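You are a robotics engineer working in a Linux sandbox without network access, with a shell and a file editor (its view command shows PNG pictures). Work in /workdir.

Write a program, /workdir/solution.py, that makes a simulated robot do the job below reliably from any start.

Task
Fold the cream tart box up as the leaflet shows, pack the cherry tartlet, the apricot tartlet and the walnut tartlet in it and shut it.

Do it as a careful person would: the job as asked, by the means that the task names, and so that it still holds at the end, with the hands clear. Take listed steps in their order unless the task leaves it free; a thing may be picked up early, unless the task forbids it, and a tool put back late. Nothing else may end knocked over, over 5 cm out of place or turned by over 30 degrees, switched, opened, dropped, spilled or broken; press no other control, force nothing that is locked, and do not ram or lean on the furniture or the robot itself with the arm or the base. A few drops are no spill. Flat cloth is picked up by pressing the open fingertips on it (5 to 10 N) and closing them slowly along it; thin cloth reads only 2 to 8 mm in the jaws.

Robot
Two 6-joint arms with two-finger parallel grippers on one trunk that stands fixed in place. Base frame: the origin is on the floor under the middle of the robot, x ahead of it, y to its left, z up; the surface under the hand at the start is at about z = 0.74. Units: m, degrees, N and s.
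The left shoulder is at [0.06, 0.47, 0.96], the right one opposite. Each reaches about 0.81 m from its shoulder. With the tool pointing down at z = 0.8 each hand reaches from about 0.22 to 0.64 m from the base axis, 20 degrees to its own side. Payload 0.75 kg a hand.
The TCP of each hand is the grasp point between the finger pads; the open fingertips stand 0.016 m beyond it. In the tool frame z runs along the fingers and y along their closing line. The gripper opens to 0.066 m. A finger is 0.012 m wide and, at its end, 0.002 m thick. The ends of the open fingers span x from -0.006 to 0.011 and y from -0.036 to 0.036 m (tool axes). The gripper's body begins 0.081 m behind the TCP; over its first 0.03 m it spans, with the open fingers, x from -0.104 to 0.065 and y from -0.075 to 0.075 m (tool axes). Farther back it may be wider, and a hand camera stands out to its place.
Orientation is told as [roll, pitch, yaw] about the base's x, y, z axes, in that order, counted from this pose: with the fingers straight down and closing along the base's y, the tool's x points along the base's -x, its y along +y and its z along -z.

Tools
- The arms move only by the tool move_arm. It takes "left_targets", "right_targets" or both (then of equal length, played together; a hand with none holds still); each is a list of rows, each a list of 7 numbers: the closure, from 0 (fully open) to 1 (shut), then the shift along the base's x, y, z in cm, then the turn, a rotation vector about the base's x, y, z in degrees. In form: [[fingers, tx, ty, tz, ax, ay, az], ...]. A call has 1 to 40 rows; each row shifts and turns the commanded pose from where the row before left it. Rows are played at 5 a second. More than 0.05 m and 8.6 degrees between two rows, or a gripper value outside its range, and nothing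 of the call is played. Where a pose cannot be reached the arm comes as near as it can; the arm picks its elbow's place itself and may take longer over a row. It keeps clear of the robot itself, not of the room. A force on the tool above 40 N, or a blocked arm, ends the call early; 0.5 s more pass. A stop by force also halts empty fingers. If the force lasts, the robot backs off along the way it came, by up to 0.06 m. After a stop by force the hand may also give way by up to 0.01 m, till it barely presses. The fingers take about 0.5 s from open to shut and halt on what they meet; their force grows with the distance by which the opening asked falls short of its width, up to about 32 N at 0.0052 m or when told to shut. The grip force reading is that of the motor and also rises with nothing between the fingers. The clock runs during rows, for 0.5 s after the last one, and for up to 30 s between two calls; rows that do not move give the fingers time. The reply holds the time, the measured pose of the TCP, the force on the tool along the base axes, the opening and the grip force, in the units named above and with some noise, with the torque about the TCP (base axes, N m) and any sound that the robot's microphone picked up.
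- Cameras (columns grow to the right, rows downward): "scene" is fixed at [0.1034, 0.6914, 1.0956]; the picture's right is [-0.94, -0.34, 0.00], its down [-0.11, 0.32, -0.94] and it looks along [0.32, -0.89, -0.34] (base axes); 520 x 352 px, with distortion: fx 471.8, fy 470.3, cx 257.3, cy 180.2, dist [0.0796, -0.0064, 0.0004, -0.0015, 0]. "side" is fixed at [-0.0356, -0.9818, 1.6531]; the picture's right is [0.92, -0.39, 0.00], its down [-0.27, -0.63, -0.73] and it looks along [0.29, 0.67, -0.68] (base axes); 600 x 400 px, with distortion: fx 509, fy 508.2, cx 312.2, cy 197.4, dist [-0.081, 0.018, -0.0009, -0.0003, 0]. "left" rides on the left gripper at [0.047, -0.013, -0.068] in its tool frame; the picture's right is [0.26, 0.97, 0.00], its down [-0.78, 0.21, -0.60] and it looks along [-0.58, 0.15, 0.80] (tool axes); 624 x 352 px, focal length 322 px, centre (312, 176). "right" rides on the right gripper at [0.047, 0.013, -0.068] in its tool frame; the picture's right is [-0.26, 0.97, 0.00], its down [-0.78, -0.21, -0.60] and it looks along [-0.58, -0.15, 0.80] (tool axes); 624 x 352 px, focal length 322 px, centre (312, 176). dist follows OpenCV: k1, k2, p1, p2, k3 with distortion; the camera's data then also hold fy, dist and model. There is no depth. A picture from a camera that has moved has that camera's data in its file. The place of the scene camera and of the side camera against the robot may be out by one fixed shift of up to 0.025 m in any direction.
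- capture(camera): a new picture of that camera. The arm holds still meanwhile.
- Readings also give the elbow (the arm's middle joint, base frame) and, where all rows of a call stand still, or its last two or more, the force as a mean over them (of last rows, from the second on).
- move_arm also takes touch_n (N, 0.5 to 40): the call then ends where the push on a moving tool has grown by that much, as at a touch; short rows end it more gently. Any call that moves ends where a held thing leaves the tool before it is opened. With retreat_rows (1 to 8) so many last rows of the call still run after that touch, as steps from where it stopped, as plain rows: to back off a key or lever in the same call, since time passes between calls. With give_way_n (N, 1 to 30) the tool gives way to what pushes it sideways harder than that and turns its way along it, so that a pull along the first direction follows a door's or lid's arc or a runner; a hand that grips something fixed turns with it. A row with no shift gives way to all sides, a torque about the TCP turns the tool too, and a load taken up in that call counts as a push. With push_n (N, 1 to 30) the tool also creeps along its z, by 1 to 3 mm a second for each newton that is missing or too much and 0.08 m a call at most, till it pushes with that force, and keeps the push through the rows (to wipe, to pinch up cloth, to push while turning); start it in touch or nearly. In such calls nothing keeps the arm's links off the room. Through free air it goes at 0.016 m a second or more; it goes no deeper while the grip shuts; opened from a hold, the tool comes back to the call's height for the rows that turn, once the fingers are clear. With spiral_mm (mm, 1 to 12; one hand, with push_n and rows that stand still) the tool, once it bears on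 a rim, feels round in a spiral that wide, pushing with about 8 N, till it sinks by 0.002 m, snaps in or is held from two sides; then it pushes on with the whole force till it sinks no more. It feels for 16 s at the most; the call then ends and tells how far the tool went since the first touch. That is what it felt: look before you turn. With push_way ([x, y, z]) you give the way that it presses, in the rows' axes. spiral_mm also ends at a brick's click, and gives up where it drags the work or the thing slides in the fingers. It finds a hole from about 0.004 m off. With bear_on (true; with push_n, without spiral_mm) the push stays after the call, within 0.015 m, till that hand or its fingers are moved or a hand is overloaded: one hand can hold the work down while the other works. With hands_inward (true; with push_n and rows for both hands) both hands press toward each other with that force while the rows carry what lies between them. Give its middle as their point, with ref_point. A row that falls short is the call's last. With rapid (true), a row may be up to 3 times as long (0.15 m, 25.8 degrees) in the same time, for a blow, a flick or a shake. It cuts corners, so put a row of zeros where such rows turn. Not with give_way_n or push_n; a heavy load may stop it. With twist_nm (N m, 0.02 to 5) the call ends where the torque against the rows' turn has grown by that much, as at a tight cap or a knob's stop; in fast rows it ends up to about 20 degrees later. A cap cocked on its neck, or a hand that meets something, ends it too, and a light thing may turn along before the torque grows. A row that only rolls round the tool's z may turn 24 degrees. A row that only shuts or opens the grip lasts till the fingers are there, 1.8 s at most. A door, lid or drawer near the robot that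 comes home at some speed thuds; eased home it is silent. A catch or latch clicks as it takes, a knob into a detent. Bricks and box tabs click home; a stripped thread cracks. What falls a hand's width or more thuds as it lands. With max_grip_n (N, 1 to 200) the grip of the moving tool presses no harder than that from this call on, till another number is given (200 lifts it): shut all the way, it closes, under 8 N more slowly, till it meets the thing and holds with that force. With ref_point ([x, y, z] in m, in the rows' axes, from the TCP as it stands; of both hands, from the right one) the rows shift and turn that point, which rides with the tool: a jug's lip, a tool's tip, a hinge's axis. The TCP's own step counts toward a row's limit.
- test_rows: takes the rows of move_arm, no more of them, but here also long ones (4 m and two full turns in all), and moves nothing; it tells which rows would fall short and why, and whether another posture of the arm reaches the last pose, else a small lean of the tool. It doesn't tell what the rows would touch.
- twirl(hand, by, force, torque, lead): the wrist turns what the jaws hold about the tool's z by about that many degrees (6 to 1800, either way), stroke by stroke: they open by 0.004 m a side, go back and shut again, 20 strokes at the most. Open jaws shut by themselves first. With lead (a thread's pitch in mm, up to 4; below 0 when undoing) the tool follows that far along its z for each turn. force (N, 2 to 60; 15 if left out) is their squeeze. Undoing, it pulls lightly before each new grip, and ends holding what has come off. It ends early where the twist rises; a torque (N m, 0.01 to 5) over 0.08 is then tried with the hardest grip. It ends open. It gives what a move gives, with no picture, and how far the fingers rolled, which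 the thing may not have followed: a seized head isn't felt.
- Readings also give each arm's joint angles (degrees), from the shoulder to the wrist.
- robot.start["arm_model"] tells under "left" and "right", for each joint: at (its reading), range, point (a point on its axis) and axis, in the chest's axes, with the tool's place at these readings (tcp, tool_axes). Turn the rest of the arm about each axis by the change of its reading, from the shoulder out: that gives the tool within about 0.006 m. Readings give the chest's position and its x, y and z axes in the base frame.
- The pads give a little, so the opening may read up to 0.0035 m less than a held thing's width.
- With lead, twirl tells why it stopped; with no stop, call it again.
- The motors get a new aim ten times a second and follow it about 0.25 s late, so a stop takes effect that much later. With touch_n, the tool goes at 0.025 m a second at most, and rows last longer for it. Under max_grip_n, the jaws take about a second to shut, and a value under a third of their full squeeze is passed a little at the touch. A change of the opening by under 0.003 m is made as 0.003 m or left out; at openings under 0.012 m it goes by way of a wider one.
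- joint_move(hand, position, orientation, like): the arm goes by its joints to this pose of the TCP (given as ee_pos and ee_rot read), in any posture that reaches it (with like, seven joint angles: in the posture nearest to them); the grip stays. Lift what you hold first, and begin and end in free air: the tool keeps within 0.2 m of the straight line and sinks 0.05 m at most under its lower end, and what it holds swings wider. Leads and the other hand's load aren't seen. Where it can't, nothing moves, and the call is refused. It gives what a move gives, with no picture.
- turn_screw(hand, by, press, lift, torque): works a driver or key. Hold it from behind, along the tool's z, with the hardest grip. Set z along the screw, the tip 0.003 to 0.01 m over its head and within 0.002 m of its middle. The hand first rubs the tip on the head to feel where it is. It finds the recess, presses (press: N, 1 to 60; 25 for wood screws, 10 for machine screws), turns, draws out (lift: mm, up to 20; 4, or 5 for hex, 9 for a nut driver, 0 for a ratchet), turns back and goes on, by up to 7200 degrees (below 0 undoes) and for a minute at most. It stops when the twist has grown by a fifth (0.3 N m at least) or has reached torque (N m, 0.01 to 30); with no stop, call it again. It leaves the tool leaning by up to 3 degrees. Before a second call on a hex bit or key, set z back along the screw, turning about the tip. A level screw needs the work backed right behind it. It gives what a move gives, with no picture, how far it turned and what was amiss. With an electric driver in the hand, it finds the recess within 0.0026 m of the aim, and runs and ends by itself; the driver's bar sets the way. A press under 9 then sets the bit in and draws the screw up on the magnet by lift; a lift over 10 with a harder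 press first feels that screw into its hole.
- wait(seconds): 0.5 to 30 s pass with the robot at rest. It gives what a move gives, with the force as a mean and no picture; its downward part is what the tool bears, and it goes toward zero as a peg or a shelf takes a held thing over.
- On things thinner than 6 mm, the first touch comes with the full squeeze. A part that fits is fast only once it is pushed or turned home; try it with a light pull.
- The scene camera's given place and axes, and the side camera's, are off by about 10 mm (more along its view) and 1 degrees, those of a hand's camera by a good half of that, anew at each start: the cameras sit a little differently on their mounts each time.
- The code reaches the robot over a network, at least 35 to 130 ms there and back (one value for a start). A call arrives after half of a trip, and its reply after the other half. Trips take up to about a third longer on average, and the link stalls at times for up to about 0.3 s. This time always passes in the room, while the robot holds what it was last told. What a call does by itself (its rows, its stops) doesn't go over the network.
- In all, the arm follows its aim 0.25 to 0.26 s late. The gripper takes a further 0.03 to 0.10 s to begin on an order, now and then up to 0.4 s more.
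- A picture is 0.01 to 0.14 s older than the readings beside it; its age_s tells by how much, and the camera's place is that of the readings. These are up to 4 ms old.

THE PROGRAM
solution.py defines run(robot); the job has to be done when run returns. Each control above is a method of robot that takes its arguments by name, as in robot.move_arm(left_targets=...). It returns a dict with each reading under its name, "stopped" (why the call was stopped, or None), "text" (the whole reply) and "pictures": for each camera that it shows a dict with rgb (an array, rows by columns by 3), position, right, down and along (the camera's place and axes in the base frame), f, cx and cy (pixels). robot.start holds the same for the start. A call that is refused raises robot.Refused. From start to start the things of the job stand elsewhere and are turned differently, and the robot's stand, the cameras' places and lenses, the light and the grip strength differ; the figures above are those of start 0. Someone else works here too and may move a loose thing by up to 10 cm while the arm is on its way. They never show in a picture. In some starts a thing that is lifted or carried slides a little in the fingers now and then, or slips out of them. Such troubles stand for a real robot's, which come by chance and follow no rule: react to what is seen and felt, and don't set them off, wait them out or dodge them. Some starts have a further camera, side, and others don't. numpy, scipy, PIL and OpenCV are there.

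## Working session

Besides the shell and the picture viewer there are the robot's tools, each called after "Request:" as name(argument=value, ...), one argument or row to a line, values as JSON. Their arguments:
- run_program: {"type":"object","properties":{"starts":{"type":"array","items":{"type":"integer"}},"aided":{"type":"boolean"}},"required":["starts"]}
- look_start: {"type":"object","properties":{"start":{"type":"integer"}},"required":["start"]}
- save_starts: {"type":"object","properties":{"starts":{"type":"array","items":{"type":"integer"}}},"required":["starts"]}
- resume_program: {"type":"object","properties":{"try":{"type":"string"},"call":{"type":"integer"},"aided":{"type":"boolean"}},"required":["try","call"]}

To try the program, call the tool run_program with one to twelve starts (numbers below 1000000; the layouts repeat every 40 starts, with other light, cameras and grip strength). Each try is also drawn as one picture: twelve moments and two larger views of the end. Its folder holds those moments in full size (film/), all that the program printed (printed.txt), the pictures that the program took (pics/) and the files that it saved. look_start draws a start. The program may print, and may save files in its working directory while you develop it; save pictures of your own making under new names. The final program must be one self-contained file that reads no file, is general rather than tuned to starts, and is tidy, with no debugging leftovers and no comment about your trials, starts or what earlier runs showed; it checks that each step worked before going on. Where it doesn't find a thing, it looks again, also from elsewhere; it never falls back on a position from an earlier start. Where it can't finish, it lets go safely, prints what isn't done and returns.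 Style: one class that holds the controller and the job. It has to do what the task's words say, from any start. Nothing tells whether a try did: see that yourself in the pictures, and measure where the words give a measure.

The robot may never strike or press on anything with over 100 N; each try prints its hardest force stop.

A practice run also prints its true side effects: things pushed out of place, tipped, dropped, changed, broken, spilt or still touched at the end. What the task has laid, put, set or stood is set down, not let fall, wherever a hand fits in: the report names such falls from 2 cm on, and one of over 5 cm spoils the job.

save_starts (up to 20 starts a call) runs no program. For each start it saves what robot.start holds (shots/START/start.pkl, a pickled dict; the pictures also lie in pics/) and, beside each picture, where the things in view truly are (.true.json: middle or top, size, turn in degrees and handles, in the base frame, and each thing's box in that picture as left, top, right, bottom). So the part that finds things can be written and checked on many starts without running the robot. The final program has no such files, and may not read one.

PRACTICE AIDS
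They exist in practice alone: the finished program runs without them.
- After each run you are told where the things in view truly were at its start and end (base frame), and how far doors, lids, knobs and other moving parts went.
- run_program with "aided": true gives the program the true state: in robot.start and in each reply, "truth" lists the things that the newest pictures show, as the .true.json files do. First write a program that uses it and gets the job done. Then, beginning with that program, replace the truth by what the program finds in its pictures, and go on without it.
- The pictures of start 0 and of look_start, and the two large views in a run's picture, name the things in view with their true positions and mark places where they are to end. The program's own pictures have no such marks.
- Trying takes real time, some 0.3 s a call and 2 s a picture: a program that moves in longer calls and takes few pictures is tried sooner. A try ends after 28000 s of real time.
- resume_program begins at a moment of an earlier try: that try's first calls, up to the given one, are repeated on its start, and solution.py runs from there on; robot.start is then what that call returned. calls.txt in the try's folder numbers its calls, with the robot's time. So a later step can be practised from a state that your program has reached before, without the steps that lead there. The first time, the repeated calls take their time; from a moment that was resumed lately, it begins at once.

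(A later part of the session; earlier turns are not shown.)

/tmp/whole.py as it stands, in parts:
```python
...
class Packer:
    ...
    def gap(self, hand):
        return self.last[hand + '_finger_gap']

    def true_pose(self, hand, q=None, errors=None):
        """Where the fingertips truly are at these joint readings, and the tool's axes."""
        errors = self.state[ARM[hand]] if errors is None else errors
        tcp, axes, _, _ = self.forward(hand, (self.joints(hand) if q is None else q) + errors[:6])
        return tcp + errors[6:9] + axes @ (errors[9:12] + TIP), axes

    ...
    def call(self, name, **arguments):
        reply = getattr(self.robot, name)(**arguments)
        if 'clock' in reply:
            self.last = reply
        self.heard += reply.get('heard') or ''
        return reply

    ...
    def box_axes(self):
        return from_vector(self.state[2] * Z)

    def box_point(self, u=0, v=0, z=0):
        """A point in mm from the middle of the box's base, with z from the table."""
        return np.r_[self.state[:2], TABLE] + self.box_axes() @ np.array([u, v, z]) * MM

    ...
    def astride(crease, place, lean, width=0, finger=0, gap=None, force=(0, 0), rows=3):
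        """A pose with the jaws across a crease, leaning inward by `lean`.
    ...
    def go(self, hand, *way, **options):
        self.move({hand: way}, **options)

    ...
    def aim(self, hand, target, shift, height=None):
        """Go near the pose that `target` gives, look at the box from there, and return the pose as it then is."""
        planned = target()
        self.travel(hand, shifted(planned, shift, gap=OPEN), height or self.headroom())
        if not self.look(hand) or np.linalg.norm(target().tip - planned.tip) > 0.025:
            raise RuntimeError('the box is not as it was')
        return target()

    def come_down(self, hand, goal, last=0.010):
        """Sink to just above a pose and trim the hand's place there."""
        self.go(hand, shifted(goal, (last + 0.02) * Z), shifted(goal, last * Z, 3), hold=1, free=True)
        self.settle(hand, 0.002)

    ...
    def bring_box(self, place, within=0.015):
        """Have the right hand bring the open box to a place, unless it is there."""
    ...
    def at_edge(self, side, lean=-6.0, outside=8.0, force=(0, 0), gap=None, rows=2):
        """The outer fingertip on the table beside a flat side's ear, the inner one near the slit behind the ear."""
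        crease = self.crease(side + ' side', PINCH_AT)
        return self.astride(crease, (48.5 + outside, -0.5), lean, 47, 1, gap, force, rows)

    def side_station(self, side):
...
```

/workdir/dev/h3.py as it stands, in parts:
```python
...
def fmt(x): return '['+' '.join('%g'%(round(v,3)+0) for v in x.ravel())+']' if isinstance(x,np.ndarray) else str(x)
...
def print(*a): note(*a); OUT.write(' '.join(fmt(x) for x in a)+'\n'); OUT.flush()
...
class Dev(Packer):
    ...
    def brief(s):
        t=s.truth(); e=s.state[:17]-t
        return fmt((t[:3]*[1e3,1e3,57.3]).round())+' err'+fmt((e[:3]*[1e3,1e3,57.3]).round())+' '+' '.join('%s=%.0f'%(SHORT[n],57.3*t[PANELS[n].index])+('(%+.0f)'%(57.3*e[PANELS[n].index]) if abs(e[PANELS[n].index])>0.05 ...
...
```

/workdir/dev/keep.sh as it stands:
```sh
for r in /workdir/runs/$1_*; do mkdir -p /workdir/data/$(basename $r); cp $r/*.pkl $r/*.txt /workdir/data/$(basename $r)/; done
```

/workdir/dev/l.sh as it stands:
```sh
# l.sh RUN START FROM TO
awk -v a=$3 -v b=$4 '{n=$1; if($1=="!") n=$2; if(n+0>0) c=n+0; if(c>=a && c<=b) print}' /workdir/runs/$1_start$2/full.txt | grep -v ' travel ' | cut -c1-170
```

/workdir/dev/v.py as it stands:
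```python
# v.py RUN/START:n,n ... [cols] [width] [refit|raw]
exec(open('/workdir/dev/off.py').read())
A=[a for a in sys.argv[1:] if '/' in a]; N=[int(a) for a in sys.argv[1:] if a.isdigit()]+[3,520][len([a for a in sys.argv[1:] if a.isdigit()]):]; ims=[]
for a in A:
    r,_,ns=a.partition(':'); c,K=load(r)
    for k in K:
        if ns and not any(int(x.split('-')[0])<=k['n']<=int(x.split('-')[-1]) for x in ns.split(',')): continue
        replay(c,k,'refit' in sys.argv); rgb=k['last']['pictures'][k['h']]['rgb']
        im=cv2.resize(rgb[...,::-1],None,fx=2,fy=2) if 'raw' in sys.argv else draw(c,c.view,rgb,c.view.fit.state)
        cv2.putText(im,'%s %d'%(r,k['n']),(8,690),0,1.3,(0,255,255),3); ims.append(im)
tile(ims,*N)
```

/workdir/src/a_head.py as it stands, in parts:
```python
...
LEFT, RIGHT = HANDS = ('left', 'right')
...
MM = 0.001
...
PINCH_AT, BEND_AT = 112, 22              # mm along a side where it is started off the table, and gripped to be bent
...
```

```bash
cd /workdir; sh dev/keep.sh 074; for s in 11 14 4 2; do echo == $s; cut -c1-110 runs/074_start$s/out.txt; done; sh dev/l.sh 074 2 17 60
```

```text
== 11
S0 @17 t55 [360 -56 19] err[3 2 0] 
43 LOOK r BAD 12/59 [-32.5 83.3 5] FW+3~0 ffe+7~0
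While trying to raise the far side: the box is not as it was.
S1 @65 t171 [383 -262 -18] err[1 -2 0] fs=80
S2 @86 t228 [377 -191 -9] err[0 0 0] ns=80 nfe=-1
S3 @111 t306 [378 -190 -9] err[1 -1 0] ffe=87 fbe=86
S4 @135 t375 [378 -190 -8] err[1 0 0] nfe=86 nbe=87
S5 @154 t424 [310 -115 1] err[2 -1 0] FW=34
S6 @166 t466 [309 -115 1] err[2 0 0] FW=10(+5) WT=57(-4)
  ! 178 stopped in row 23 (left hand): the held thing left the tool; the commanded pose is now the  
  ! 182 stopped in row 4 (left hand): the held thing left the tool; the commanded pose is now the   
S7 @195 t532 [309 -115 1] err[1 -2 0] FW=90 WT=77(+3) IW=102(-3) fs=89 ffe=90 ns=89 nfe=90
  ! 200  click, click 
S8 @203 t548 [309 -116 1] err[2 -1 0] WT=85(-5) IW=95(+4)
S9 @226 t602 [348 -65 0] err[1 -2 0] WT=83(-3) IW=96(+3) BW=42 LID=31(-18)
S10 @236 t634 [348 -65 0] err[2 0 0] WT=83(-3) IW=96(+3) LID=13 FL=-6 fw=87
S11 @246 t674 [348 -65 1] err[1 -1 0] WT=83(-3) IW=96(+3) nw=86
S12 @258 t713 [348 -65 1] err[2 0 0] WT=83(-3) IW=96(+3) BW=24 FL=62
S13 @274 t746 [348 -65 1] err[3 -1 0] WT=83(-3) IW=96(+3)
S14 @289 t784 [341 -66 2] err[4 -1 0] WT=83(-3) IW=96(+3)
S15 @305 t823 [342 -63 2] err[3 -1 0] WT=83(-3) IW=96(+3)
END @330 t898 [341 -55 2] err[2 -3 0] WT=83(-3) IW=96(+3) BW=89 LID=93(-8) FL=87(-18) fbe=91(-4) nbe=91(-4) nw
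== 14
S0 @17 t52 [452 -236 1] err[-9 2 0] 
43 LOOK r BAD 8/97 [6.8 92.8 -0.9] FW+3~0 fs+3~5 ffe+9~0
While trying to raise the far side: the box is not as it was.
S1 @65 t160 [406 -239 -10] err[-3 -3 0] fs=80
S2 @84 t212 [365 -258 0] err[-3 -2 0] ns=80 nfe=-1 nbe=-1
S3 @108 t287 [365 -258 0] err[-3 -1 0] ffe=87 fbe=87
S4 @135 t356 [365 -258 0] err[-2 -1 0] nfe=87 nbe=87
S5 @154 t404 [314 -226 4] err[-4 -4 0] FW=33 ffe=87(+4)
S6 @175 t465 [313 -174 -1] err[-1 -2 0] FW=10(+3) WT=54
  ! 188 stopped in row 14 (left hand): the held thing left the tool; the commanded pose is now the  
  ! 190 stopped in row 11 (left hand): the held thing left the tool; the commanded pose is now the  
  ! 218 stopped in row 15 (left hand): the held thing left the tool; the commanded pose is now the  
  ! 220 stopped in row 10 (left hand): the held thing left the tool; the commanded pose is now the  
S7 @234 t608 [326 -107 -11] err[-4 -2 0] FW=90 WT=76(+4) IW=103(-4) fs=89 ffe=90 ns=89 nfe=90
  ! 239  click, click 
S8 @242 t624 [326 -107 -11] err[-4 -2 0] WT=85(-5) IW=95(+4)
S9 @264 t675 [318 -115 8] err[-4 -3 0] WT=84(-4) IW=95(+4) BW=42 LID=31(-18)
S10 @274 t707 [318 -115 7] err[-4 -2 0] WT=84(-4) IW=95(+4) LID=14 FL=-3 fw=88
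S11 @284 t746 [318 -115 7] err[-4 -2 0] WT=84(-4) IW=95(+4) FL=-6 nw=86
S12 @296 t784 [318 -115 8] err[-4 -1 0] WT=84(-4) IW=95(+4) BW=25 FL=62
300 LOOK l BAD 13/23 [-3.6 -2.1 0] WT-4~2 IW+4~2 ffe-3~3 nfe-3~3
S13 @311 t812 [318 -115 8] err[-3 -1 0] WT=84(-4) IW=95(+4)
S14 @325 t851 [312 -116 8] err[2 -1 0] WT=84(-4) IW=95(+4)
S15 @348 t898 [312 -116 8] err[0 -1 0] FW=90(-4) WT=84(-4) IW=95(+4) ffe=90(-4) nfe=90(-4)
END @373 t974 [312 -113 8] err[2 -23 0] FW=90(-4) WT=84(-4) IW=95(+4) BW=88 LID=94(-5) FL=86(-21) ffe=90(-4) f
== 4
S0 @17 t36 [335 -226 2] err[-2 1 0] 
  ! 31 stopped in row 16 (right hand): the held thing left the tool; the commanded pose is now th  
While trying to raise the far side: the far side still lies flat.
54 LOOK r BAD 5/82 [11 88.4 -0.7] BW-2~0 fs+2~5 ffe+5~0
While trying to raise the far side: the box is not as it was.
S1 @76 t172 [394 -222 -10] err[0 -2 0] fs=80
S2 @96 t227 [352 -239 0] err[2 0 0] ns=80
S3 @122 t306 [354 -239 1] err[0 0 0] ffe=87 fbe=87
S4 @147 t376 [354 -239 1] err[1 1 0] nfe=87 nbe=87
S5 @166 t424 [311 -215 0] err[-1 -2 0] FW=33
S6 @187 t481 [313 -166 0] err[-1 1 0] FW=9(+5) WT=56
  ! 199 stopped in row 24 (left hand): the held thing left the tool; the commanded pose is now the  
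  ! 227 stopped in row 14 (left hand): the held thing left the tool; the commanded pose is now the  
  ! 229 stopped in row 11 (left hand): the held thing left the tool; the commanded pose is now the  
S7 @243 t620 [304 -127 0] err[-2 0 0] FW=90 WT=76(+4) IW=103(-4) fs=89 ffe=90 ns=89 nfe=90
  ! 248  click, click 
S8 @251 t634 [304 -127 0] err[-1 -1 0] WT=83(-3) IW=96(+3)
S9 @273 t687 [330 -127 8] err[-2 -2 0] BW=42 LID=31(-17)
S10 @283 t720 [329 -128 8] err[-2 -1 0] LID=12 FL=-2 fw=87
S11 @293 t760 [329 -128 8] err[-2 0 0] FL=-7 nw=86(+3)
S12 @305 t800 [329 -128 8] err[-1 0 0] BW=24 FL=63
S13 @322 t832 [329 -127 8] err[1 -1 0] 
S14 @340 t869 [323 -128 8] err[0 -1 0] FW=90(-3)
S15 @357 t910 [322 -127 9] err[0 -1 0] FW=90(-3)
END @382 t989 [321 -123 9] err[-2 -3 0] FW=90(-3) BW=88 LID=94(-5) FL=86 fbe=91(-6) ns=90(-3) nbe=91(-3)
== 2
S0 @17 t33 [457 -129 -28] err[0 -4 0] 
While trying to raise the far side: the far side still lies flat.
  ! 58 stopped in row 15 (right hand): the held thing left the tool; the commanded pose is now th  
While trying to raise the far side: the far side still lies flat.
While trying to raise the far side: the far side still lies flat.
GAVE UP 86 could not raise the far side [322 -223 -25] err[-1 -6 0] 
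S0 @17 t33 [457 -129 -28] err[0 -4 0] 
19 LOOK r  115/115 [-0.4 -4.2 -0.5] 
20 come_down r [2 -62 14] e [2 -2 1] F [0 1 2] g 66.0 | [-2 4 0]  
21 settle r [1 -63 11] e [1 -3 -2] F [0 -1 2] g 66.0 | [-2 4 0]  
22 settle r [3 -58 14] e [3 2 1] F [1 -1 -4] g 66.0 | [-2 4 0]  
23 settle r [0 -62 13] e [0 -2 0] F [2 2 -3] g 66.0 | [-2 4 0]  
24 drag_blan r [0 -61 3] e [0 -1 0] F [2 8 11] g 65.7 | [10 50 3]  
25 lift_off r [2 -60 52] e [2 1 -1] F [-1 -1 -3] g 66.0 | [9 49 3]  
27 LOOK r  195/198 [-1.2 -4.4 -0.3] 
29 LOOK r  116/116 [-1.3 -5 -0.4] 
30 come_down r [-2 -61 12] e [-2 -1 -1] F [0 1 2] g 66.0 | [-1 5 0]  
31 settle r [0 -61 12] e [0 -1 -1] F [0 2 -2] g 66.0 | [-1 5 0]  
32 drag_blan r [-2 -63 4] e [-2 -3 1] F [3 7 12] g 65.7 | [2 18 2]  
33 lift_off r [0 -63 56] e [2 0 3] F [-2 -1 -4] g 66.0 | [1 17 2]  
35 LOOK r  199/204 [-1.1 -5.5 -0.7] 
37 LOOK r  39/40 [-0.1 -4 -0.5] 
38 come_down r [130 110 12] e [-1 -2 -2] F [1 0 1] g 46.9 | [-2 4 0]  
39 settle r [131 113 14] e [0 1 0] F [0 0 -3] g 46.9 | [-2 4 0]  
40 pinch_up r [131 111 3] e [0 -1 -1] F [-5 -6 4] g 46.9 | [-2 4 0]  
41 pinch_up r [114 111 3] e [-2 -1 0] F [2 2 -1] g 47.2 | [-7 2 1]  
42 pinch_up r [104 107 3] e [-5 -5 -13] F [2 3 14] g 0.0 | [-14 -1 2]  
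43 pinch_up r [111 110 7] e [0 -2 -5] F [-3 -3 1] g 0.7 | [-13 0 3]  
44 pinch_up r [112 113 33] e [1 1 0] F [0 1 -4] g 0.7 | [-13 0 3]  
46 LOOK r  54/60 [-1 -1.1 -0.6] 
While trying to raise the far side: the far side still lies flat.
47 withdraw r [145 16 116] e [0 -1 0] F [0 0 -3] g 65.7 | [0 1 1]  
50 LOOK r  166/172 [-2 -5.2 -0.5] fs-2~1
53 LOOK r  37/41 [-0.7 -3.7 -0.4] fs-3~1
54 come_down r [131 109 12] e [1 -3 -1] F [1 1 1] g 46.9 | [-1 4 0]  
55 settle r [131 111 13] e [0 -1 -1] F [-3 -5 0] g 46.9 | [-1 4 0]  
56 pinch_up r [131 111 2] e [1 -1 -1] F [0 -1 5] g 46.5 | [-1 4 0]  
57 pinch_up r [116 113 3] e [-1 1 -1] F [6 6 -2] g 46.9 | [-5 3 1]  
  ! 58 stopped in row 15 (right hand): the held thing left the tool; the commanded pose is now th  
60 pinch_up r [102 107 3] e [-8 -5 -13] F [1 2 15] g 0.0 | [-5 4 -2]  
```

View /workdir/runs/074_start2/film.png

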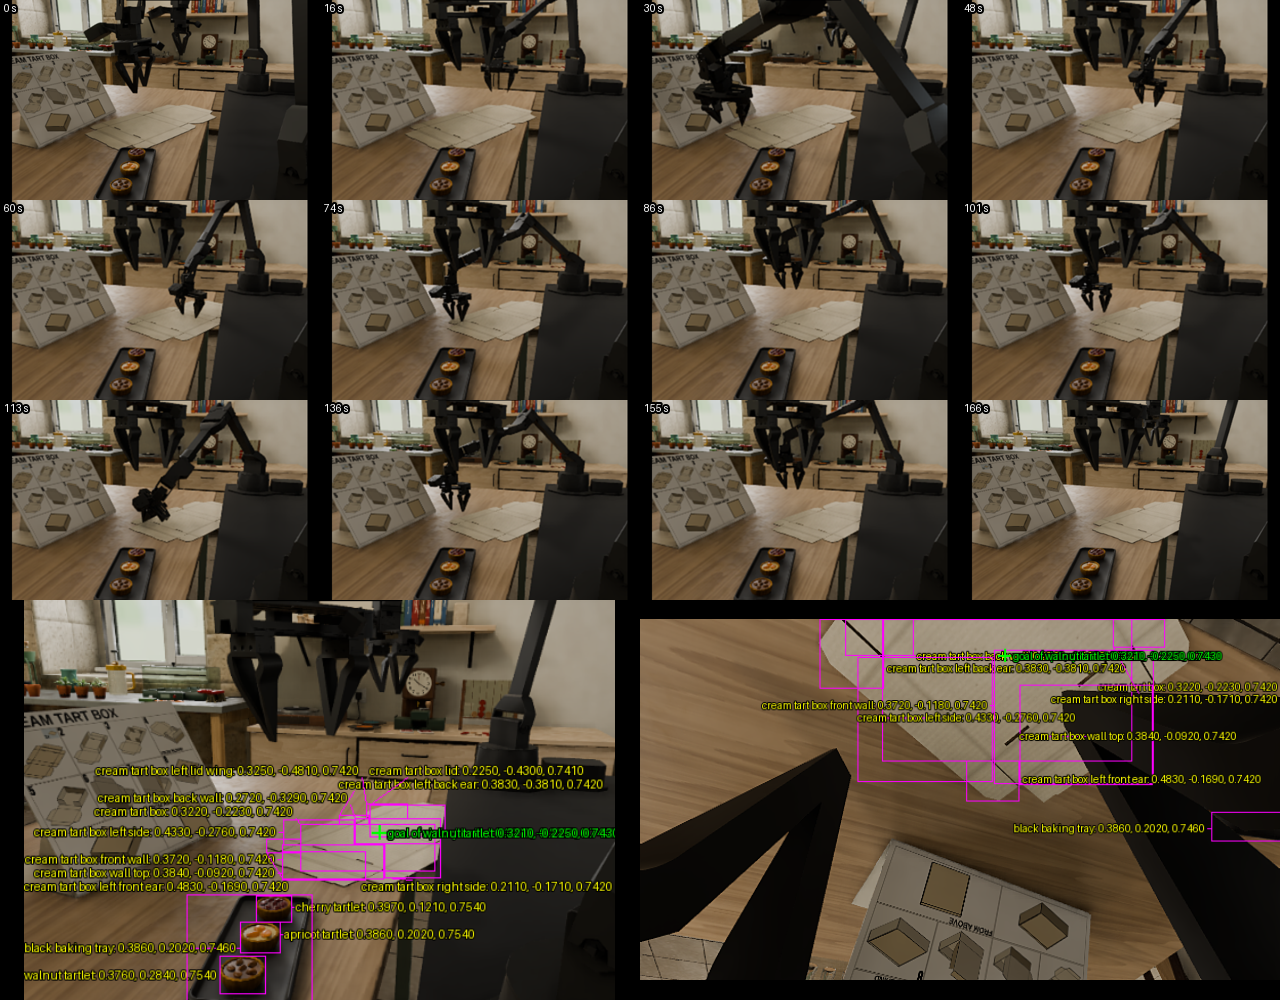

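```bash
cd /workdir && sh dev/l.sh 074 11 32 43;  sh dev/l.sh 074 11 66 78; echo; sh dev/l.sh 074 14 32 43; sh dev/l.sh 074 14 66 76; echo; sh dev/l.sh 074 4 25 54; sh dev/l.sh 074 4 77 88; echo; sh dev/l.sh 074 2 70 80
```

```text
32 LOOK r  170/190 [2.1 -0.8 0] 
34 LOOK r  32/45 [1.9 0.8 0.2] 
35 come_down r [130 112 13] e [-1 0 -1] F [1 0 2] g 46.9 | [-2 0 0]  
36 pinch_up r [132 112 2] e [1 0 -1] F [-4 -4 2] g 46.9 | [-2 0 0]  
37 pinch_up r [117 114 3] e [0 2 -1] F [7 5 -2] g 47.1 | [-6 0 1]  
38 pinch_up r [107 111 15] e [-4 -1 -1] F [-4 -2 24] g 43.2 | [-14 0 -2]  fs=36 ffe=-2
40 pinch_up r [117 112 14] e [3 0 2] F [-4 -3 7] g 57.3 | [-13 -2 -1]  fs=21
41 pinch_up r [115 113 35] e [1 1 1] F [5 4 -3] g 66.0 | [-18 -1 0] 3 FW=-3 fs=19
43 LOOK r BAD 12/59 [-32.5 83.3 5] FW+3~0 ffe+7~0
While trying to raise the far side: the box is not as it was.
67 LOOK r  46/62 [-0.6 0.5 0.1] 
68 come_down r [-130 111 13] e [1 -1 -1] F [0 0 2] g 46.7 | [1 0 0]  
69 pinch_up r [-129 113 4] e [1 1 0] F [-2 -7 4] g 46.7 | [1 0 0]  
70 pinch_up r [-117 112 3] e [0 0 0] F [-3 -5 2] g 46.9 | [5 -2 -1]  
71 pinch_up r [-112 113 17] e [0 1 1] F [-8 -8 26] g 43.7 | [6 -2 0] 1 ns=34 nfe=8
73 pinch_up r [-117 114 16] e [-3 2 4] F [1 3 1] g 56.4 | [7 -1 -1]  ns=16
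74 pinch_up r [-115 110 32] e [-1 -2 -1] F [1 2 -3] g 66.0 | [10 -2 -2]  nfe=0
76 LOOK r  77/80 [-2.6 2 0.4] ns+3~1
77 come_down r [-122 18 16] e [-1 -4 -2] F [0 -2 3] g 66.0 | [3 -1 0]  
78 settle r [-120 25 19] e [1 3 1] F [0 0 -2] g 66.0 | [3 -1 0]  

33 LOOK r  33/40 [-1.5 -1.8 0] 
34 come_down r [130 110 12] e [0 -2 -2] F [1 0 2] g 47.1 | [2 2 0]  
35 settle r [132 111 14] e [1 -1 0] F [8 6 -3] g 47.1 | [2 2 0]  
36 pinch_up r [131 110 2] e [1 -2 -1] F [-6 -5 4] g 46.7 | [2 2 0]  
37 pinch_up r [114 111 3] e [-2 -1 -1] F [8 5 -2] g 47.1 | [-3 1 1]  
38 pinch_up r [107 106 15] e [-2 -6 -1] F [4 2 12] g 43.3 | [-13 2 -2]  fs=34 ffe=-2
40 pinch_up r [115 109 14] e [4 -3 2] F [-1 0 5] g 57.4 | [-11 2 0]  fs=21
41 pinch_up r [112 111 33] e [1 -1 0] F [0 0 -3] g 66.1 | [-17 3 0] 4 FW=-4 fs=19
43 LOOK r BAD 8/97 [6.8 92.8 -0.9] FW+3~0 fs+3~5 ffe+9~0
While trying to raise the far side: the box is not as it was.
67 LOOK r  53/56 [-3.3 -2.2 -0.1] WT+2~1
68 come_down r [-130 112 12] e [0 0 -1] F [2 1 1] g 47.1 | [3 3 0]  
69 pinch_up r [-130 112 3] e [1 0 -1] F [-2 -3 2] g 47.1 | [3 3 0]  
70 pinch_up r [-113 112 3] e [3 0 0] F [-3 -4 3] g 47.1 | [8 1 -1]  
71 pinch_up r [-110 112 16] e [-2 0 0] F [-10 -9 27] g 44.1 | [9 2 -1] 1 BW=-2 ns=32 nfe=10
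73 pinch_up r [-113 114 15] e [-3 2 3] F [2 2 1] g 56.6 | [11 1 -2]  BW=0 ns=15 nfe=1
74 pinch_up r [-109 112 34] e [1 0 0] F [-1 0 -2] g 65.4 | [12 1 -3]  
76 LOOK r  72/74 [-2.9 -2.2 0.4] ns+3~1

26 LOOK r  35/40 [1.7 1.4 0.1] fs-6~2
27 come_down r [130 110 12] e [0 -2 -1] F [1 0 2] g 47.0 | [-2 -1 0]  
28 settle r [131 111 13] e [0 -1 -1] F [-6 -5 1] g 47.0 | [-2 -1 0]  
29 pinch_up r [130 110 2] e [-1 -2 -2] F [-1 -2 4] g 47.0 | [-2 -1 0]  
30 pinch_up r [112 112 2] e [-4 0 -1] F [6 4 -2] g 47.0 | [-8 -1 1]  
  ! 31 stopped in row 16 (right hand): the held thing left the tool; the commanded pose is now th  
33 pinch_up r [95 106 2] e [-12 -6 -14] F [2 2 3] g 0.0 | [-9 0 -2]  
34 pinch_up r [107 110 5] e [-3 -2 -7] F [-3 -2 0] g 0.0 | [-2 4 -2]  
35 pinch_up r [108 110 30] e [-2 -2 -3] F [3 5 -2] g 0.0 | [-2 4 -2]  
37 LOOK r  66/73 [-0.7 1.2 -0.3] 
While trying to raise the far side: the far side still lies flat.
38 withdraw r [127 20 111] e [-4 -1 -2] F [0 1 -3] g 65.9 | [1 -1 0]  
41 LOOK r  180/180 [0.9 -1.5 0] fs-2~1
44 LOOK r  33/41 [1.2 0.1 0.1] 
45 come_down r [130 110 12] e [-1 -2 -1] F [0 0 2] g 46.8 | [-1 0 0]  
46 settle r [131 113 13] e [1 1 0] F [0 0 -2] g 46.8 | [-1 0 0]  
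47 pinch_up r [128 110 2] e [-2 -2 -2] F [-3 -3 7] g 46.8 | [-1 0 0]  
48 pinch_up r [112 114 2] e [-4 2 -2] F [8 6 -3] g 47.0 | [-7 -1 1]  
49 pinch_up r [102 111 17] e [-4 -1 1] F [1 2 15] g 43.0 | [-16 0 -1]  fs=40 ffe=-3
51 pinch_up r [112 112 14] e [3 0 2] F [-1 0 3] g 57.2 | [-14 -1 0]  fs=17 ffe=-1
52 pinch_up r [109 112 33] e [-1 0 0] F [4 5 -4] g 66.1 | [-22 -2 0] 3 
54 LOOK r BAD 5/82 [11 88.4 -0.7] BW-2~0 fs+2~5 ffe+5~0
While trying to raise the far side: the box is not as it was.
78 LOOK r  47/52 [-1.1 0.1 0] WT+3~1
79 come_down r [-130 110 12] e [1 -2 -2] F [1 0 2] g 47.2 | [1 0 0]  
80 settle r [-130 113 14] e [1 1 0] F [1 0 -2] g 47.2 | [1 0 0]  
81 pinch_up r [-131 111 3] e [0 -1 0] F [0 -1 5] g 47.2 | [1 0 0]  
82 pinch_up r [-114 111 3] e [3 -1 -1] F [-2 -5 2] g 47.2 | [7 -2 -1]  
83 pinch_up r [-109 112 16] e [-1 0 0] F [-8 -8 25] g 43.7 | [8 -2 -1] 1 ns=34 nfe=9
85 pinch_up r [-114 114 15] e [-2 2 4] F [2 5 1] g 56.3 | [9 -3 -2]  ns=16 nfe=6
86 pinch_up r [-109 113 35] e [2 1 2] F [-2 0 -3] g 66.1 | [10 -3 -2]  nfe=1
88 LOOK r  74/76 [-1.5 1.4 -0.2] ns+3~1

71 LOOK r  35/39 [-0.2 -3.9 -0.1] fs-3~1
72 come_down r [131 109 11] e [0 -3 -3] F [-2 -3 1] g 46.9 | [-2 4 0]  
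73 settle r [130 112 17] e [0 0 4] F [1 1 -3] g 46.9 | [-2 4 0]  
74 settle r [130 112 15] e [-1 0 1] F [1 1 1] g 46.9 | [-2 4 0]  
75 pinch_up r [131 113 3] e [1 1 -1] F [-4 -7 1] g 46.9 | [-2 4 0]  
76 pinch_up r [112 114 3] e [-5 2 -1] F [5 7 -2] g 46.9 | [-9 2 2]  
77 pinch_up r [104 105 4] e [-2 -7 -12] F [4 4 10] g 0.0 | [-19 -4 3]  
78 pinch_up r [108 111 6] e [-1 -1 -5] F [-1 -1 -1] g 0.0 | [-18 -2 3]  
79 pinch_up r [109 112 33] e [0 0 -1] F [2 6 -3] g 0.0 | [-18 -2 3]  
```

```bash
cd /workdir && python3 dev/v.py 074/11:34-43,76-78 2 620 raw
```

```text
(no output)
```

View /workdir/v/a.png

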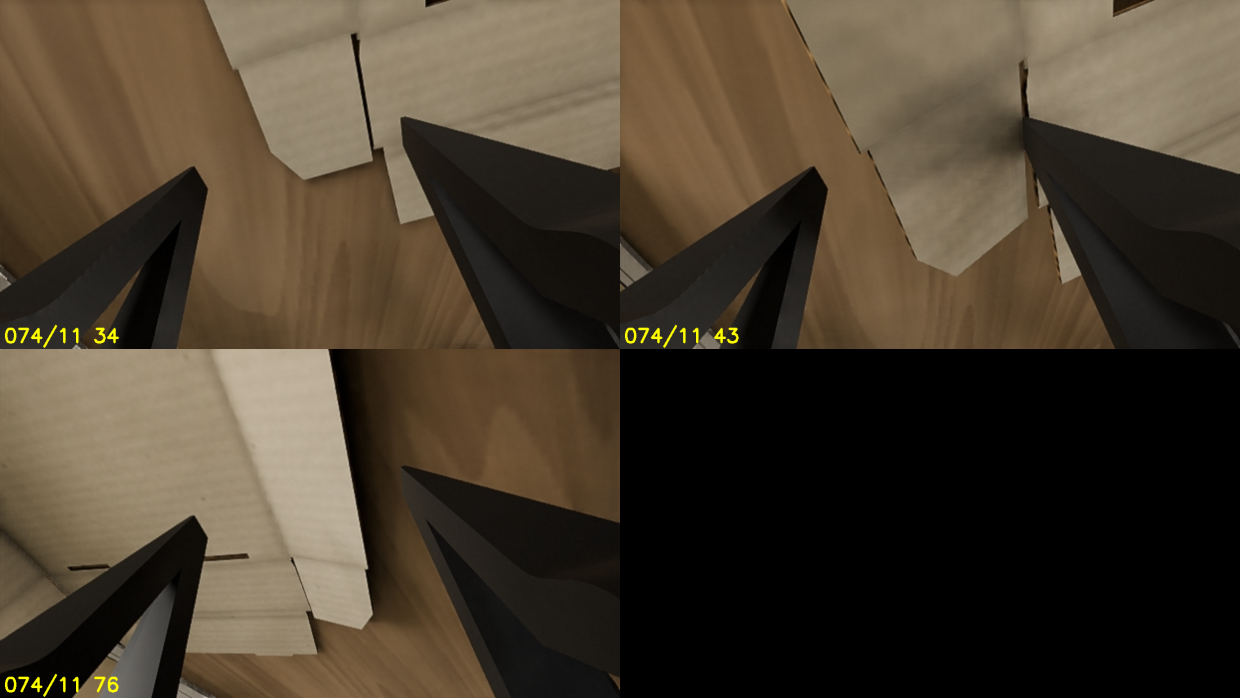

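```bash
cd /workdir && cat dev/b3.py && cat > dev/p2.py <<'E'
def tips(c):
    p,R=c.true_pose(RIGHT); h=c.gap(RIGHT)/2; B=c.box_axes(); o=c.box_point()
    T=sorted([1e3*B.T@(p+s*h*R[:,1]-o) for s in(-1,1)],key=lambda t:abs(t[0]))
    return 'in %s out %s'%(fmt(T[0].round(1)),fmt(T[1].round(1)))+' tq '+fmt(B.T@c.last['right_ft_torque'])+' F '+fmt(B.T@c.last['right_contact_force'])
def snap(c,tag):
    c.call('capture',camera=RIGHT); cv2.imwrite('snap%03d.png'%c.n,c.pic[RIGHT]['rgb'][...,::-1]); print(c.n,tag,tips(c),'g%.1f'%(1e3*c.gap(RIGHT)),c.brief())
@guard
def run(c):
    side='far'
    c.bring_box(c.side_station(side),0.018)
    def rolled(lean, press, gap=0, rows=2):
        return c.astride(crease, (1.5 + outside, 1.0), lean, 45, -1, gap, (0, -press), rows)
    c.come_down(RIGHT, c.aim(RIGHT, lambda: c.at_edge(side), 0.04 * Z))
    crease = c.crease(side + ' side', PINCH_AT)
    for lean in (-10,-7,-4,-1,2,5,2,-1,-4,-7,-10):
        z=max(0,3+47*np.sin(np.radians(lean)))
        c.go(RIGHT,c.astride(crease,(56.5,z),lean,47,1,None,(0,-12),3),hold=2); print(lean,tips(c))
    c.go(RIGHT, c.at_edge(side, force=(0, -2), rows=3))
    for force in ((-1, -1), (-2, 0), (-3, 1.5), (-4, 3)):
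        c.go(RIGHT, c.at_edge(side, outside=-6, force=force, rows=3), hold=1)
        outside = ((c.true_pose(RIGHT)[0] - crease.point) @ crease.out + c.gap(RIGHT) / 2) / MM - 48.5
        if outside < -3: break
    snap(c,'pushed')
    c.go(RIGHT, c.at_edge(side, -3, outside, (-1, -8)), c.at_edge(side, -2.5, outside, (0, -20))); snap(c,'pressed')
    c.go(RIGHT, c.at_edge(side, -2, outside, (0, -20), 0, 5),max_grip_n=17); snap(c,'shut')
    for a in ((6,22),(13,21),(20,20),(28,19),(37,17)):
        c.go(RIGHT,rolled(*a)); snap(c,str(a))
        if c.gap(RIGHT)<0.03: break
E
python3 dev/b3.py dev/p2.py 074/2:17
```

```text
import sys,base64,glob,zlib
# b3.py 'python statements using c' [RUN:CALL]
s=''.join(open(f).read() for f in sorted(glob.glob('/workdir/src/[a-g]*.py')))+open('/workdir/dev/h3.py').read()
st='None'
if len(sys.argv)>2:
    r,n=sys.argv[2].split(':'); r=r.replace('/','_start') if '/' in r else r+'_*'; f=(glob.glob(f'/workdir/runs/{r}/state{n}.pkl')+glob.glob(f'/workdir/data/{r}/state{n}.pkl'))[0]
    st="__import__('zlib').decompress(__import__('base64').b64decode(%r))"%base64.b64encode(zlib.compress(open(f,'rb').read())).decode()
body=open(sys.argv[1]).read() if sys.argv[1].endswith('.py') else '@guard\ndef run(c):\n    global TRIES\n    '+sys.argv[1]+'\n'
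open('/workdir/solution.py','w').write(s+f'STATE={st}\n'+body)
compile(open('/workdir/solution.py').read(),'s','exec')
```

Request:
resume_program(
  try="074_start2",
  call=17,
  aided=true,
)

```text
start 2: the program ran to its end; ended at 100 s after 50 calls; force stops 0; side effects: tart box front is still touched; tart box left front ear is still touched; picture: runs/075_start2/film.png
truly, at the start (base frame, m): cream tart box middle [0.457, -0.129, 0.741], turned 152.0 degrees; cherry tartlet middle [0.397, 0.121, 0.754], turned 10.0 degrees; cream tart box inside top [0.456, -0.13, 0.743], turned 152.0 degrees; apricot tartlet middle [0.386, 0.202, 0.754], turned 50.0 degrees; walnut tartlet middle [0.376, 0.284, 0.754], turned 90.0 degrees; black baking tray middle [0.386, 0.202, 0.746], turned 10.0 degrees; cream tart box right front ear middle [0.404, 0.032, 0.741], turned to -0.0 degrees (shut 90.0, open 0.0); cream tart box right back ear middle [0.294, -0.174, 0.741], turned to 0.0 degrees (shut 90.0, open 0.0); cream tart box right side middle [0.349, -0.071, 0.741], turned to 0.0 degrees (shut 90.0, open 0.0); cream tart box back wall middle [0.402, -0.232, 0.741], turned to -0.0 degrees (shut 90.0, open 0.0); cream tart box right lid wing middle [0.249, -0.28, 0.741], turned to 0.0 degrees (shut 90.0, open 0.0); cream tart box inner wall middle [0.539, 0.024, 0.741], turned to -0.0 degrees (shut 90.0, open 0.0); cream tart box lid middle [0.349, -0.33, 0.741], turned to 0.0 degrees (shut 90.0, open 0.0); cream tart box wall top middle [0.526, -0.001, 0.741], turned to -0.0 degrees (shut 90.0, open 0.0); cream tart box front wall middle [0.512, -0.026, 0.741], turned to -0.0 degrees (shut 90.0, open 0.0); cream tart box left back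 ear middle [0.51, -0.289, 0.741], turned to 0.0 degrees (shut 90.0, open 0.0)
truly, at the end (base frame, m): cream tart box middle [0.337, -0.223, 0.742], turned 152.0 degrees; cherry tartlet middle [0.397, 0.121, 0.754], turned 10.0 degrees; cream tart box inside top [0.336, -0.224, 0.743], turned 152.0 degrees; apricot tartlet middle [0.386, 0.202, 0.754], turned 50.0 degrees; walnut tartlet middle [0.376, 0.284, 0.754], turned 90.0 degrees; cream tart box left front ear middle [0.497, -0.174, 0.755], turned to -2.0 degrees (shut 90.0, open 0.0); cream tart box left side middle [0.442, -0.278, 0.756], turned to 34.4 degrees (shut 90.0, open 0.0); cream tart box front wall middle [0.391, -0.119, 0.741], turned to -0.0 degrees (shut 90.0, open 0.0); cream tart box wall top middle [0.404, -0.094, 0.741], turned to 0.1 degrees (shut 90.0, open 0.0); cream tart box inner wall middle [0.417, -0.069, 0.742], turned to 0.0 degrees (shut 90.0, open 0.0); cream tart box left back ear middle [0.388, -0.381, 0.756], turned to 0.1 degrees (shut 90.0, open 0.0); cream tart box right front ear middle [0.283, -0.062, 0.742], turned to 0.0 degrees (shut 90.0, open 0.0); cream tart box back wall middle [0.283, -0.326, 0.742], turned to -0.0 degrees (shut 90.0, open 0.0); cream tart box right side middle [0.228, -0.166, 0.742], turned to 0.1 degrees (shut 90.0, open 0.0); tart box leaflet middle [0.762, -0.082, 0.873], turned -99.0 degrees; cream tart box right back ear middle [0.175, -0.269, 0.742], turned to 0.1 degrees (shut 90.0, open 0.0)
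truly, parts that move: cream tart box right front ear turns from 90 (shut) to 0 (open) degrees: -0 at the start, -0 to 0.1 on the way, 0 at the end; cream tart box right back ear turns from 90 (shut) to 0 (open) degrees: 0 at the start, 0 to 0.1 on the way, 0.1 at the end; cream tart box right side turns from 90 (shut) to 0 (open) degrees: 0 at the start, 0 to 0.1 on the way, 0.1 at the end; cream tart box back wall turns from 90 (shut) to 0 (open) degrees: -0 at the start, -0 to -0 on the way, -0 at the end; cream tart box right lid wing turns from 90 (shut) to 0 (open) degrees: 0 at the start, 0 to 0 on the way, 0 at the end; cream tart box inner wall turns from 90 (shut) to 0 (open) degrees: -0 at the start, -0 to -0 on the way, 0 at the end; cream tart box lid turns from 90 (shut) to 0 (open) degrees: 0 at the start, 0 to 0 on the way, 0 at the end; cream tart box wall top turns from 90 (shut) to 0 (open) degrees: -0 at the start, -0 to 0.1 on the way, 0.1 at the end
```

```bash
cd /workdir && cat runs/075_start2/out.txt | cut -c1-150; cat > dev/snaps.py <<'E'
import cv2,glob,sys,numpy as np
fs=[f for r in sys.argv[1].split(',') for f in sorted(glob.glob(f'/workdir/runs/{r}*/snap*.png'))]; x0,x1,y0,y1=map(int,sys.argv[2:6]) if len(sys.argv)>5 else (150,450,50,230); cols=int(sys.argv[6]) if len(sys.argv)>6 else 3
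ims=[]
for f in fs:
    a=(255*(cv2.imread(f)[y0:y1,x0:x1]/255.)**.7).astype(np.uint8); w=1260//cols; a=cv2.resize(a,(w,w*a.shape[0]//a.shape[1]),interpolation=cv2.INTER_CUBIC); cv2.putText(a,f.split('start')[1].replace('/snap',':')[:-4],(3,15),0,.5,(0,255,255),1); ims.append(a)
while len(ims)%cols: ims.append(0*ims[0])
cv2.imwrite('/workdir/v/a.png',np.vstack([np.hstack(ims[i:i+cols]) for i in range(0,len(ims),cols)]))
E
python3 dev/snaps.py 075
```

```text
-10 in [106.4 108.9 8.2] out [151.3 109.2 0.6] tq [0.014 -0.371 -0.14] F [-7.367 -8.159 15.1]
-7 in [105 108.3 5.4] out [150.8 108.7 -0.2] tq [-0.055 -0.116 0.05] F [2.002 3.648 7.9]
-4 in [104.6 108.4 2.4] out [150.6 108.7 -0.8] tq [-0.086 -0.12 0.04] F [2.119 1.814 8.7]
-1 in [104.8 108.8 3.2] out [152 108.9 2.3] tq [-0.016 0.237 0.06] F [4.293 4.655 7.3]
2 in [104.8 108.8 2.3] out [151.7 108.9 3.5] tq [-0.051 0.242 0.05] F [3.526 3.947 5.7]
5 in [105.3 108.6 2.7] out [152.1 108.7 6.4] tq [-0.087 0.292 0.09] F [3.123 3.861 6.9]
2 in [104.7 109 2.3] out [152.2 109.1 3.6] tq [0.012 0.34 0.09] F [-4.601 -8.812 17]
-1 in [105.3 108.8 2.4] out [152.8 108.8 1.3] tq [-0.006 0.309 0.06] F [-4.32 -7.562 15.1]
-4 in [106.5 109.4 2.8] out [152.6 109.4 -0.4] tq [-0.04 -0.398 -0.15] F [-5.706 -7.459 14.9]
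-7 in [107.2 108.6 4.7] out [152.8 108.8 -0.7] tq [-0.022 -0.411 -0.1] F [-5.516 -6.254 15.1]
-10 in [107.5 109.6 7.7] out [152.3 109.6 0] tq [-0.035 -0.407 -0.12] F [-6.613 -8.793 16.2]
53 pushed in [90.4 112.2 5.5] out [137.3 112.3 0.4] tq [-0.063 -0.008 0.08] F [5.434 7.104 -1.2] g47.2 [343 -229 -25] err[4 -6 -1] 
55 pressed in [89.1 111.5 2.6] out [136.2 111.7 0.7] tq [-0.117 0.354 -0.07] F [4.41 7.606 11.8] g47.2 [342 -229 -25] err[5 -6 -1] 
57 shut in [91.5 110.3 1] out [135.1 110.8 -0.5] tq [-0.069 -0.178 0.04] F [1.904 2.71 11.7] g43.6 [341 -228 -25] err[6 -7 -1] 
59 (6, 22) in [91.5 109.1 0.3] out [134.9 108.6 4.4] tq [-0.148 0.417 0.13] F [5.378 5.853 12.6] g43.6 [339 -226 -26] err[8 -9 0] fs=6(-6)
61 (13, 21) in [91.9 109.2 0.6] out [134.6 108.4 9.7] tq [-0.17 0.44 0.16] F [6.002 5.712 12.6] g43.6 [339 -225 -27] err[8 -10 1] fs=12(-12)
63 (20, 20) in [91.9 108.5 1.1] out [133.1 107.3 15.1] tq [-0.165 0.476 0.17] F [4.794 5.679 13] g43.6 [338 -224 -27] err[9 -11 1] fs=18(-19)
65 (28, 19) in [91.9 108 1.3] out [130.6 106.5 20.4] tq [-0.197 0.427 0.18] F [4.732 3.757 12.7] g43.2 [337 -223 -28] err[10 -12 2] fs=26(-26)
67 (37, 17) in [92.6 107.9 1.7] out [127.9 106.6 26.7] tq [-0.165 0.565 0.15] F [1.956 -1.271 22.2] g43.2 [337 -223 -28] err[10 -12 2] fs=34(-35)
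```

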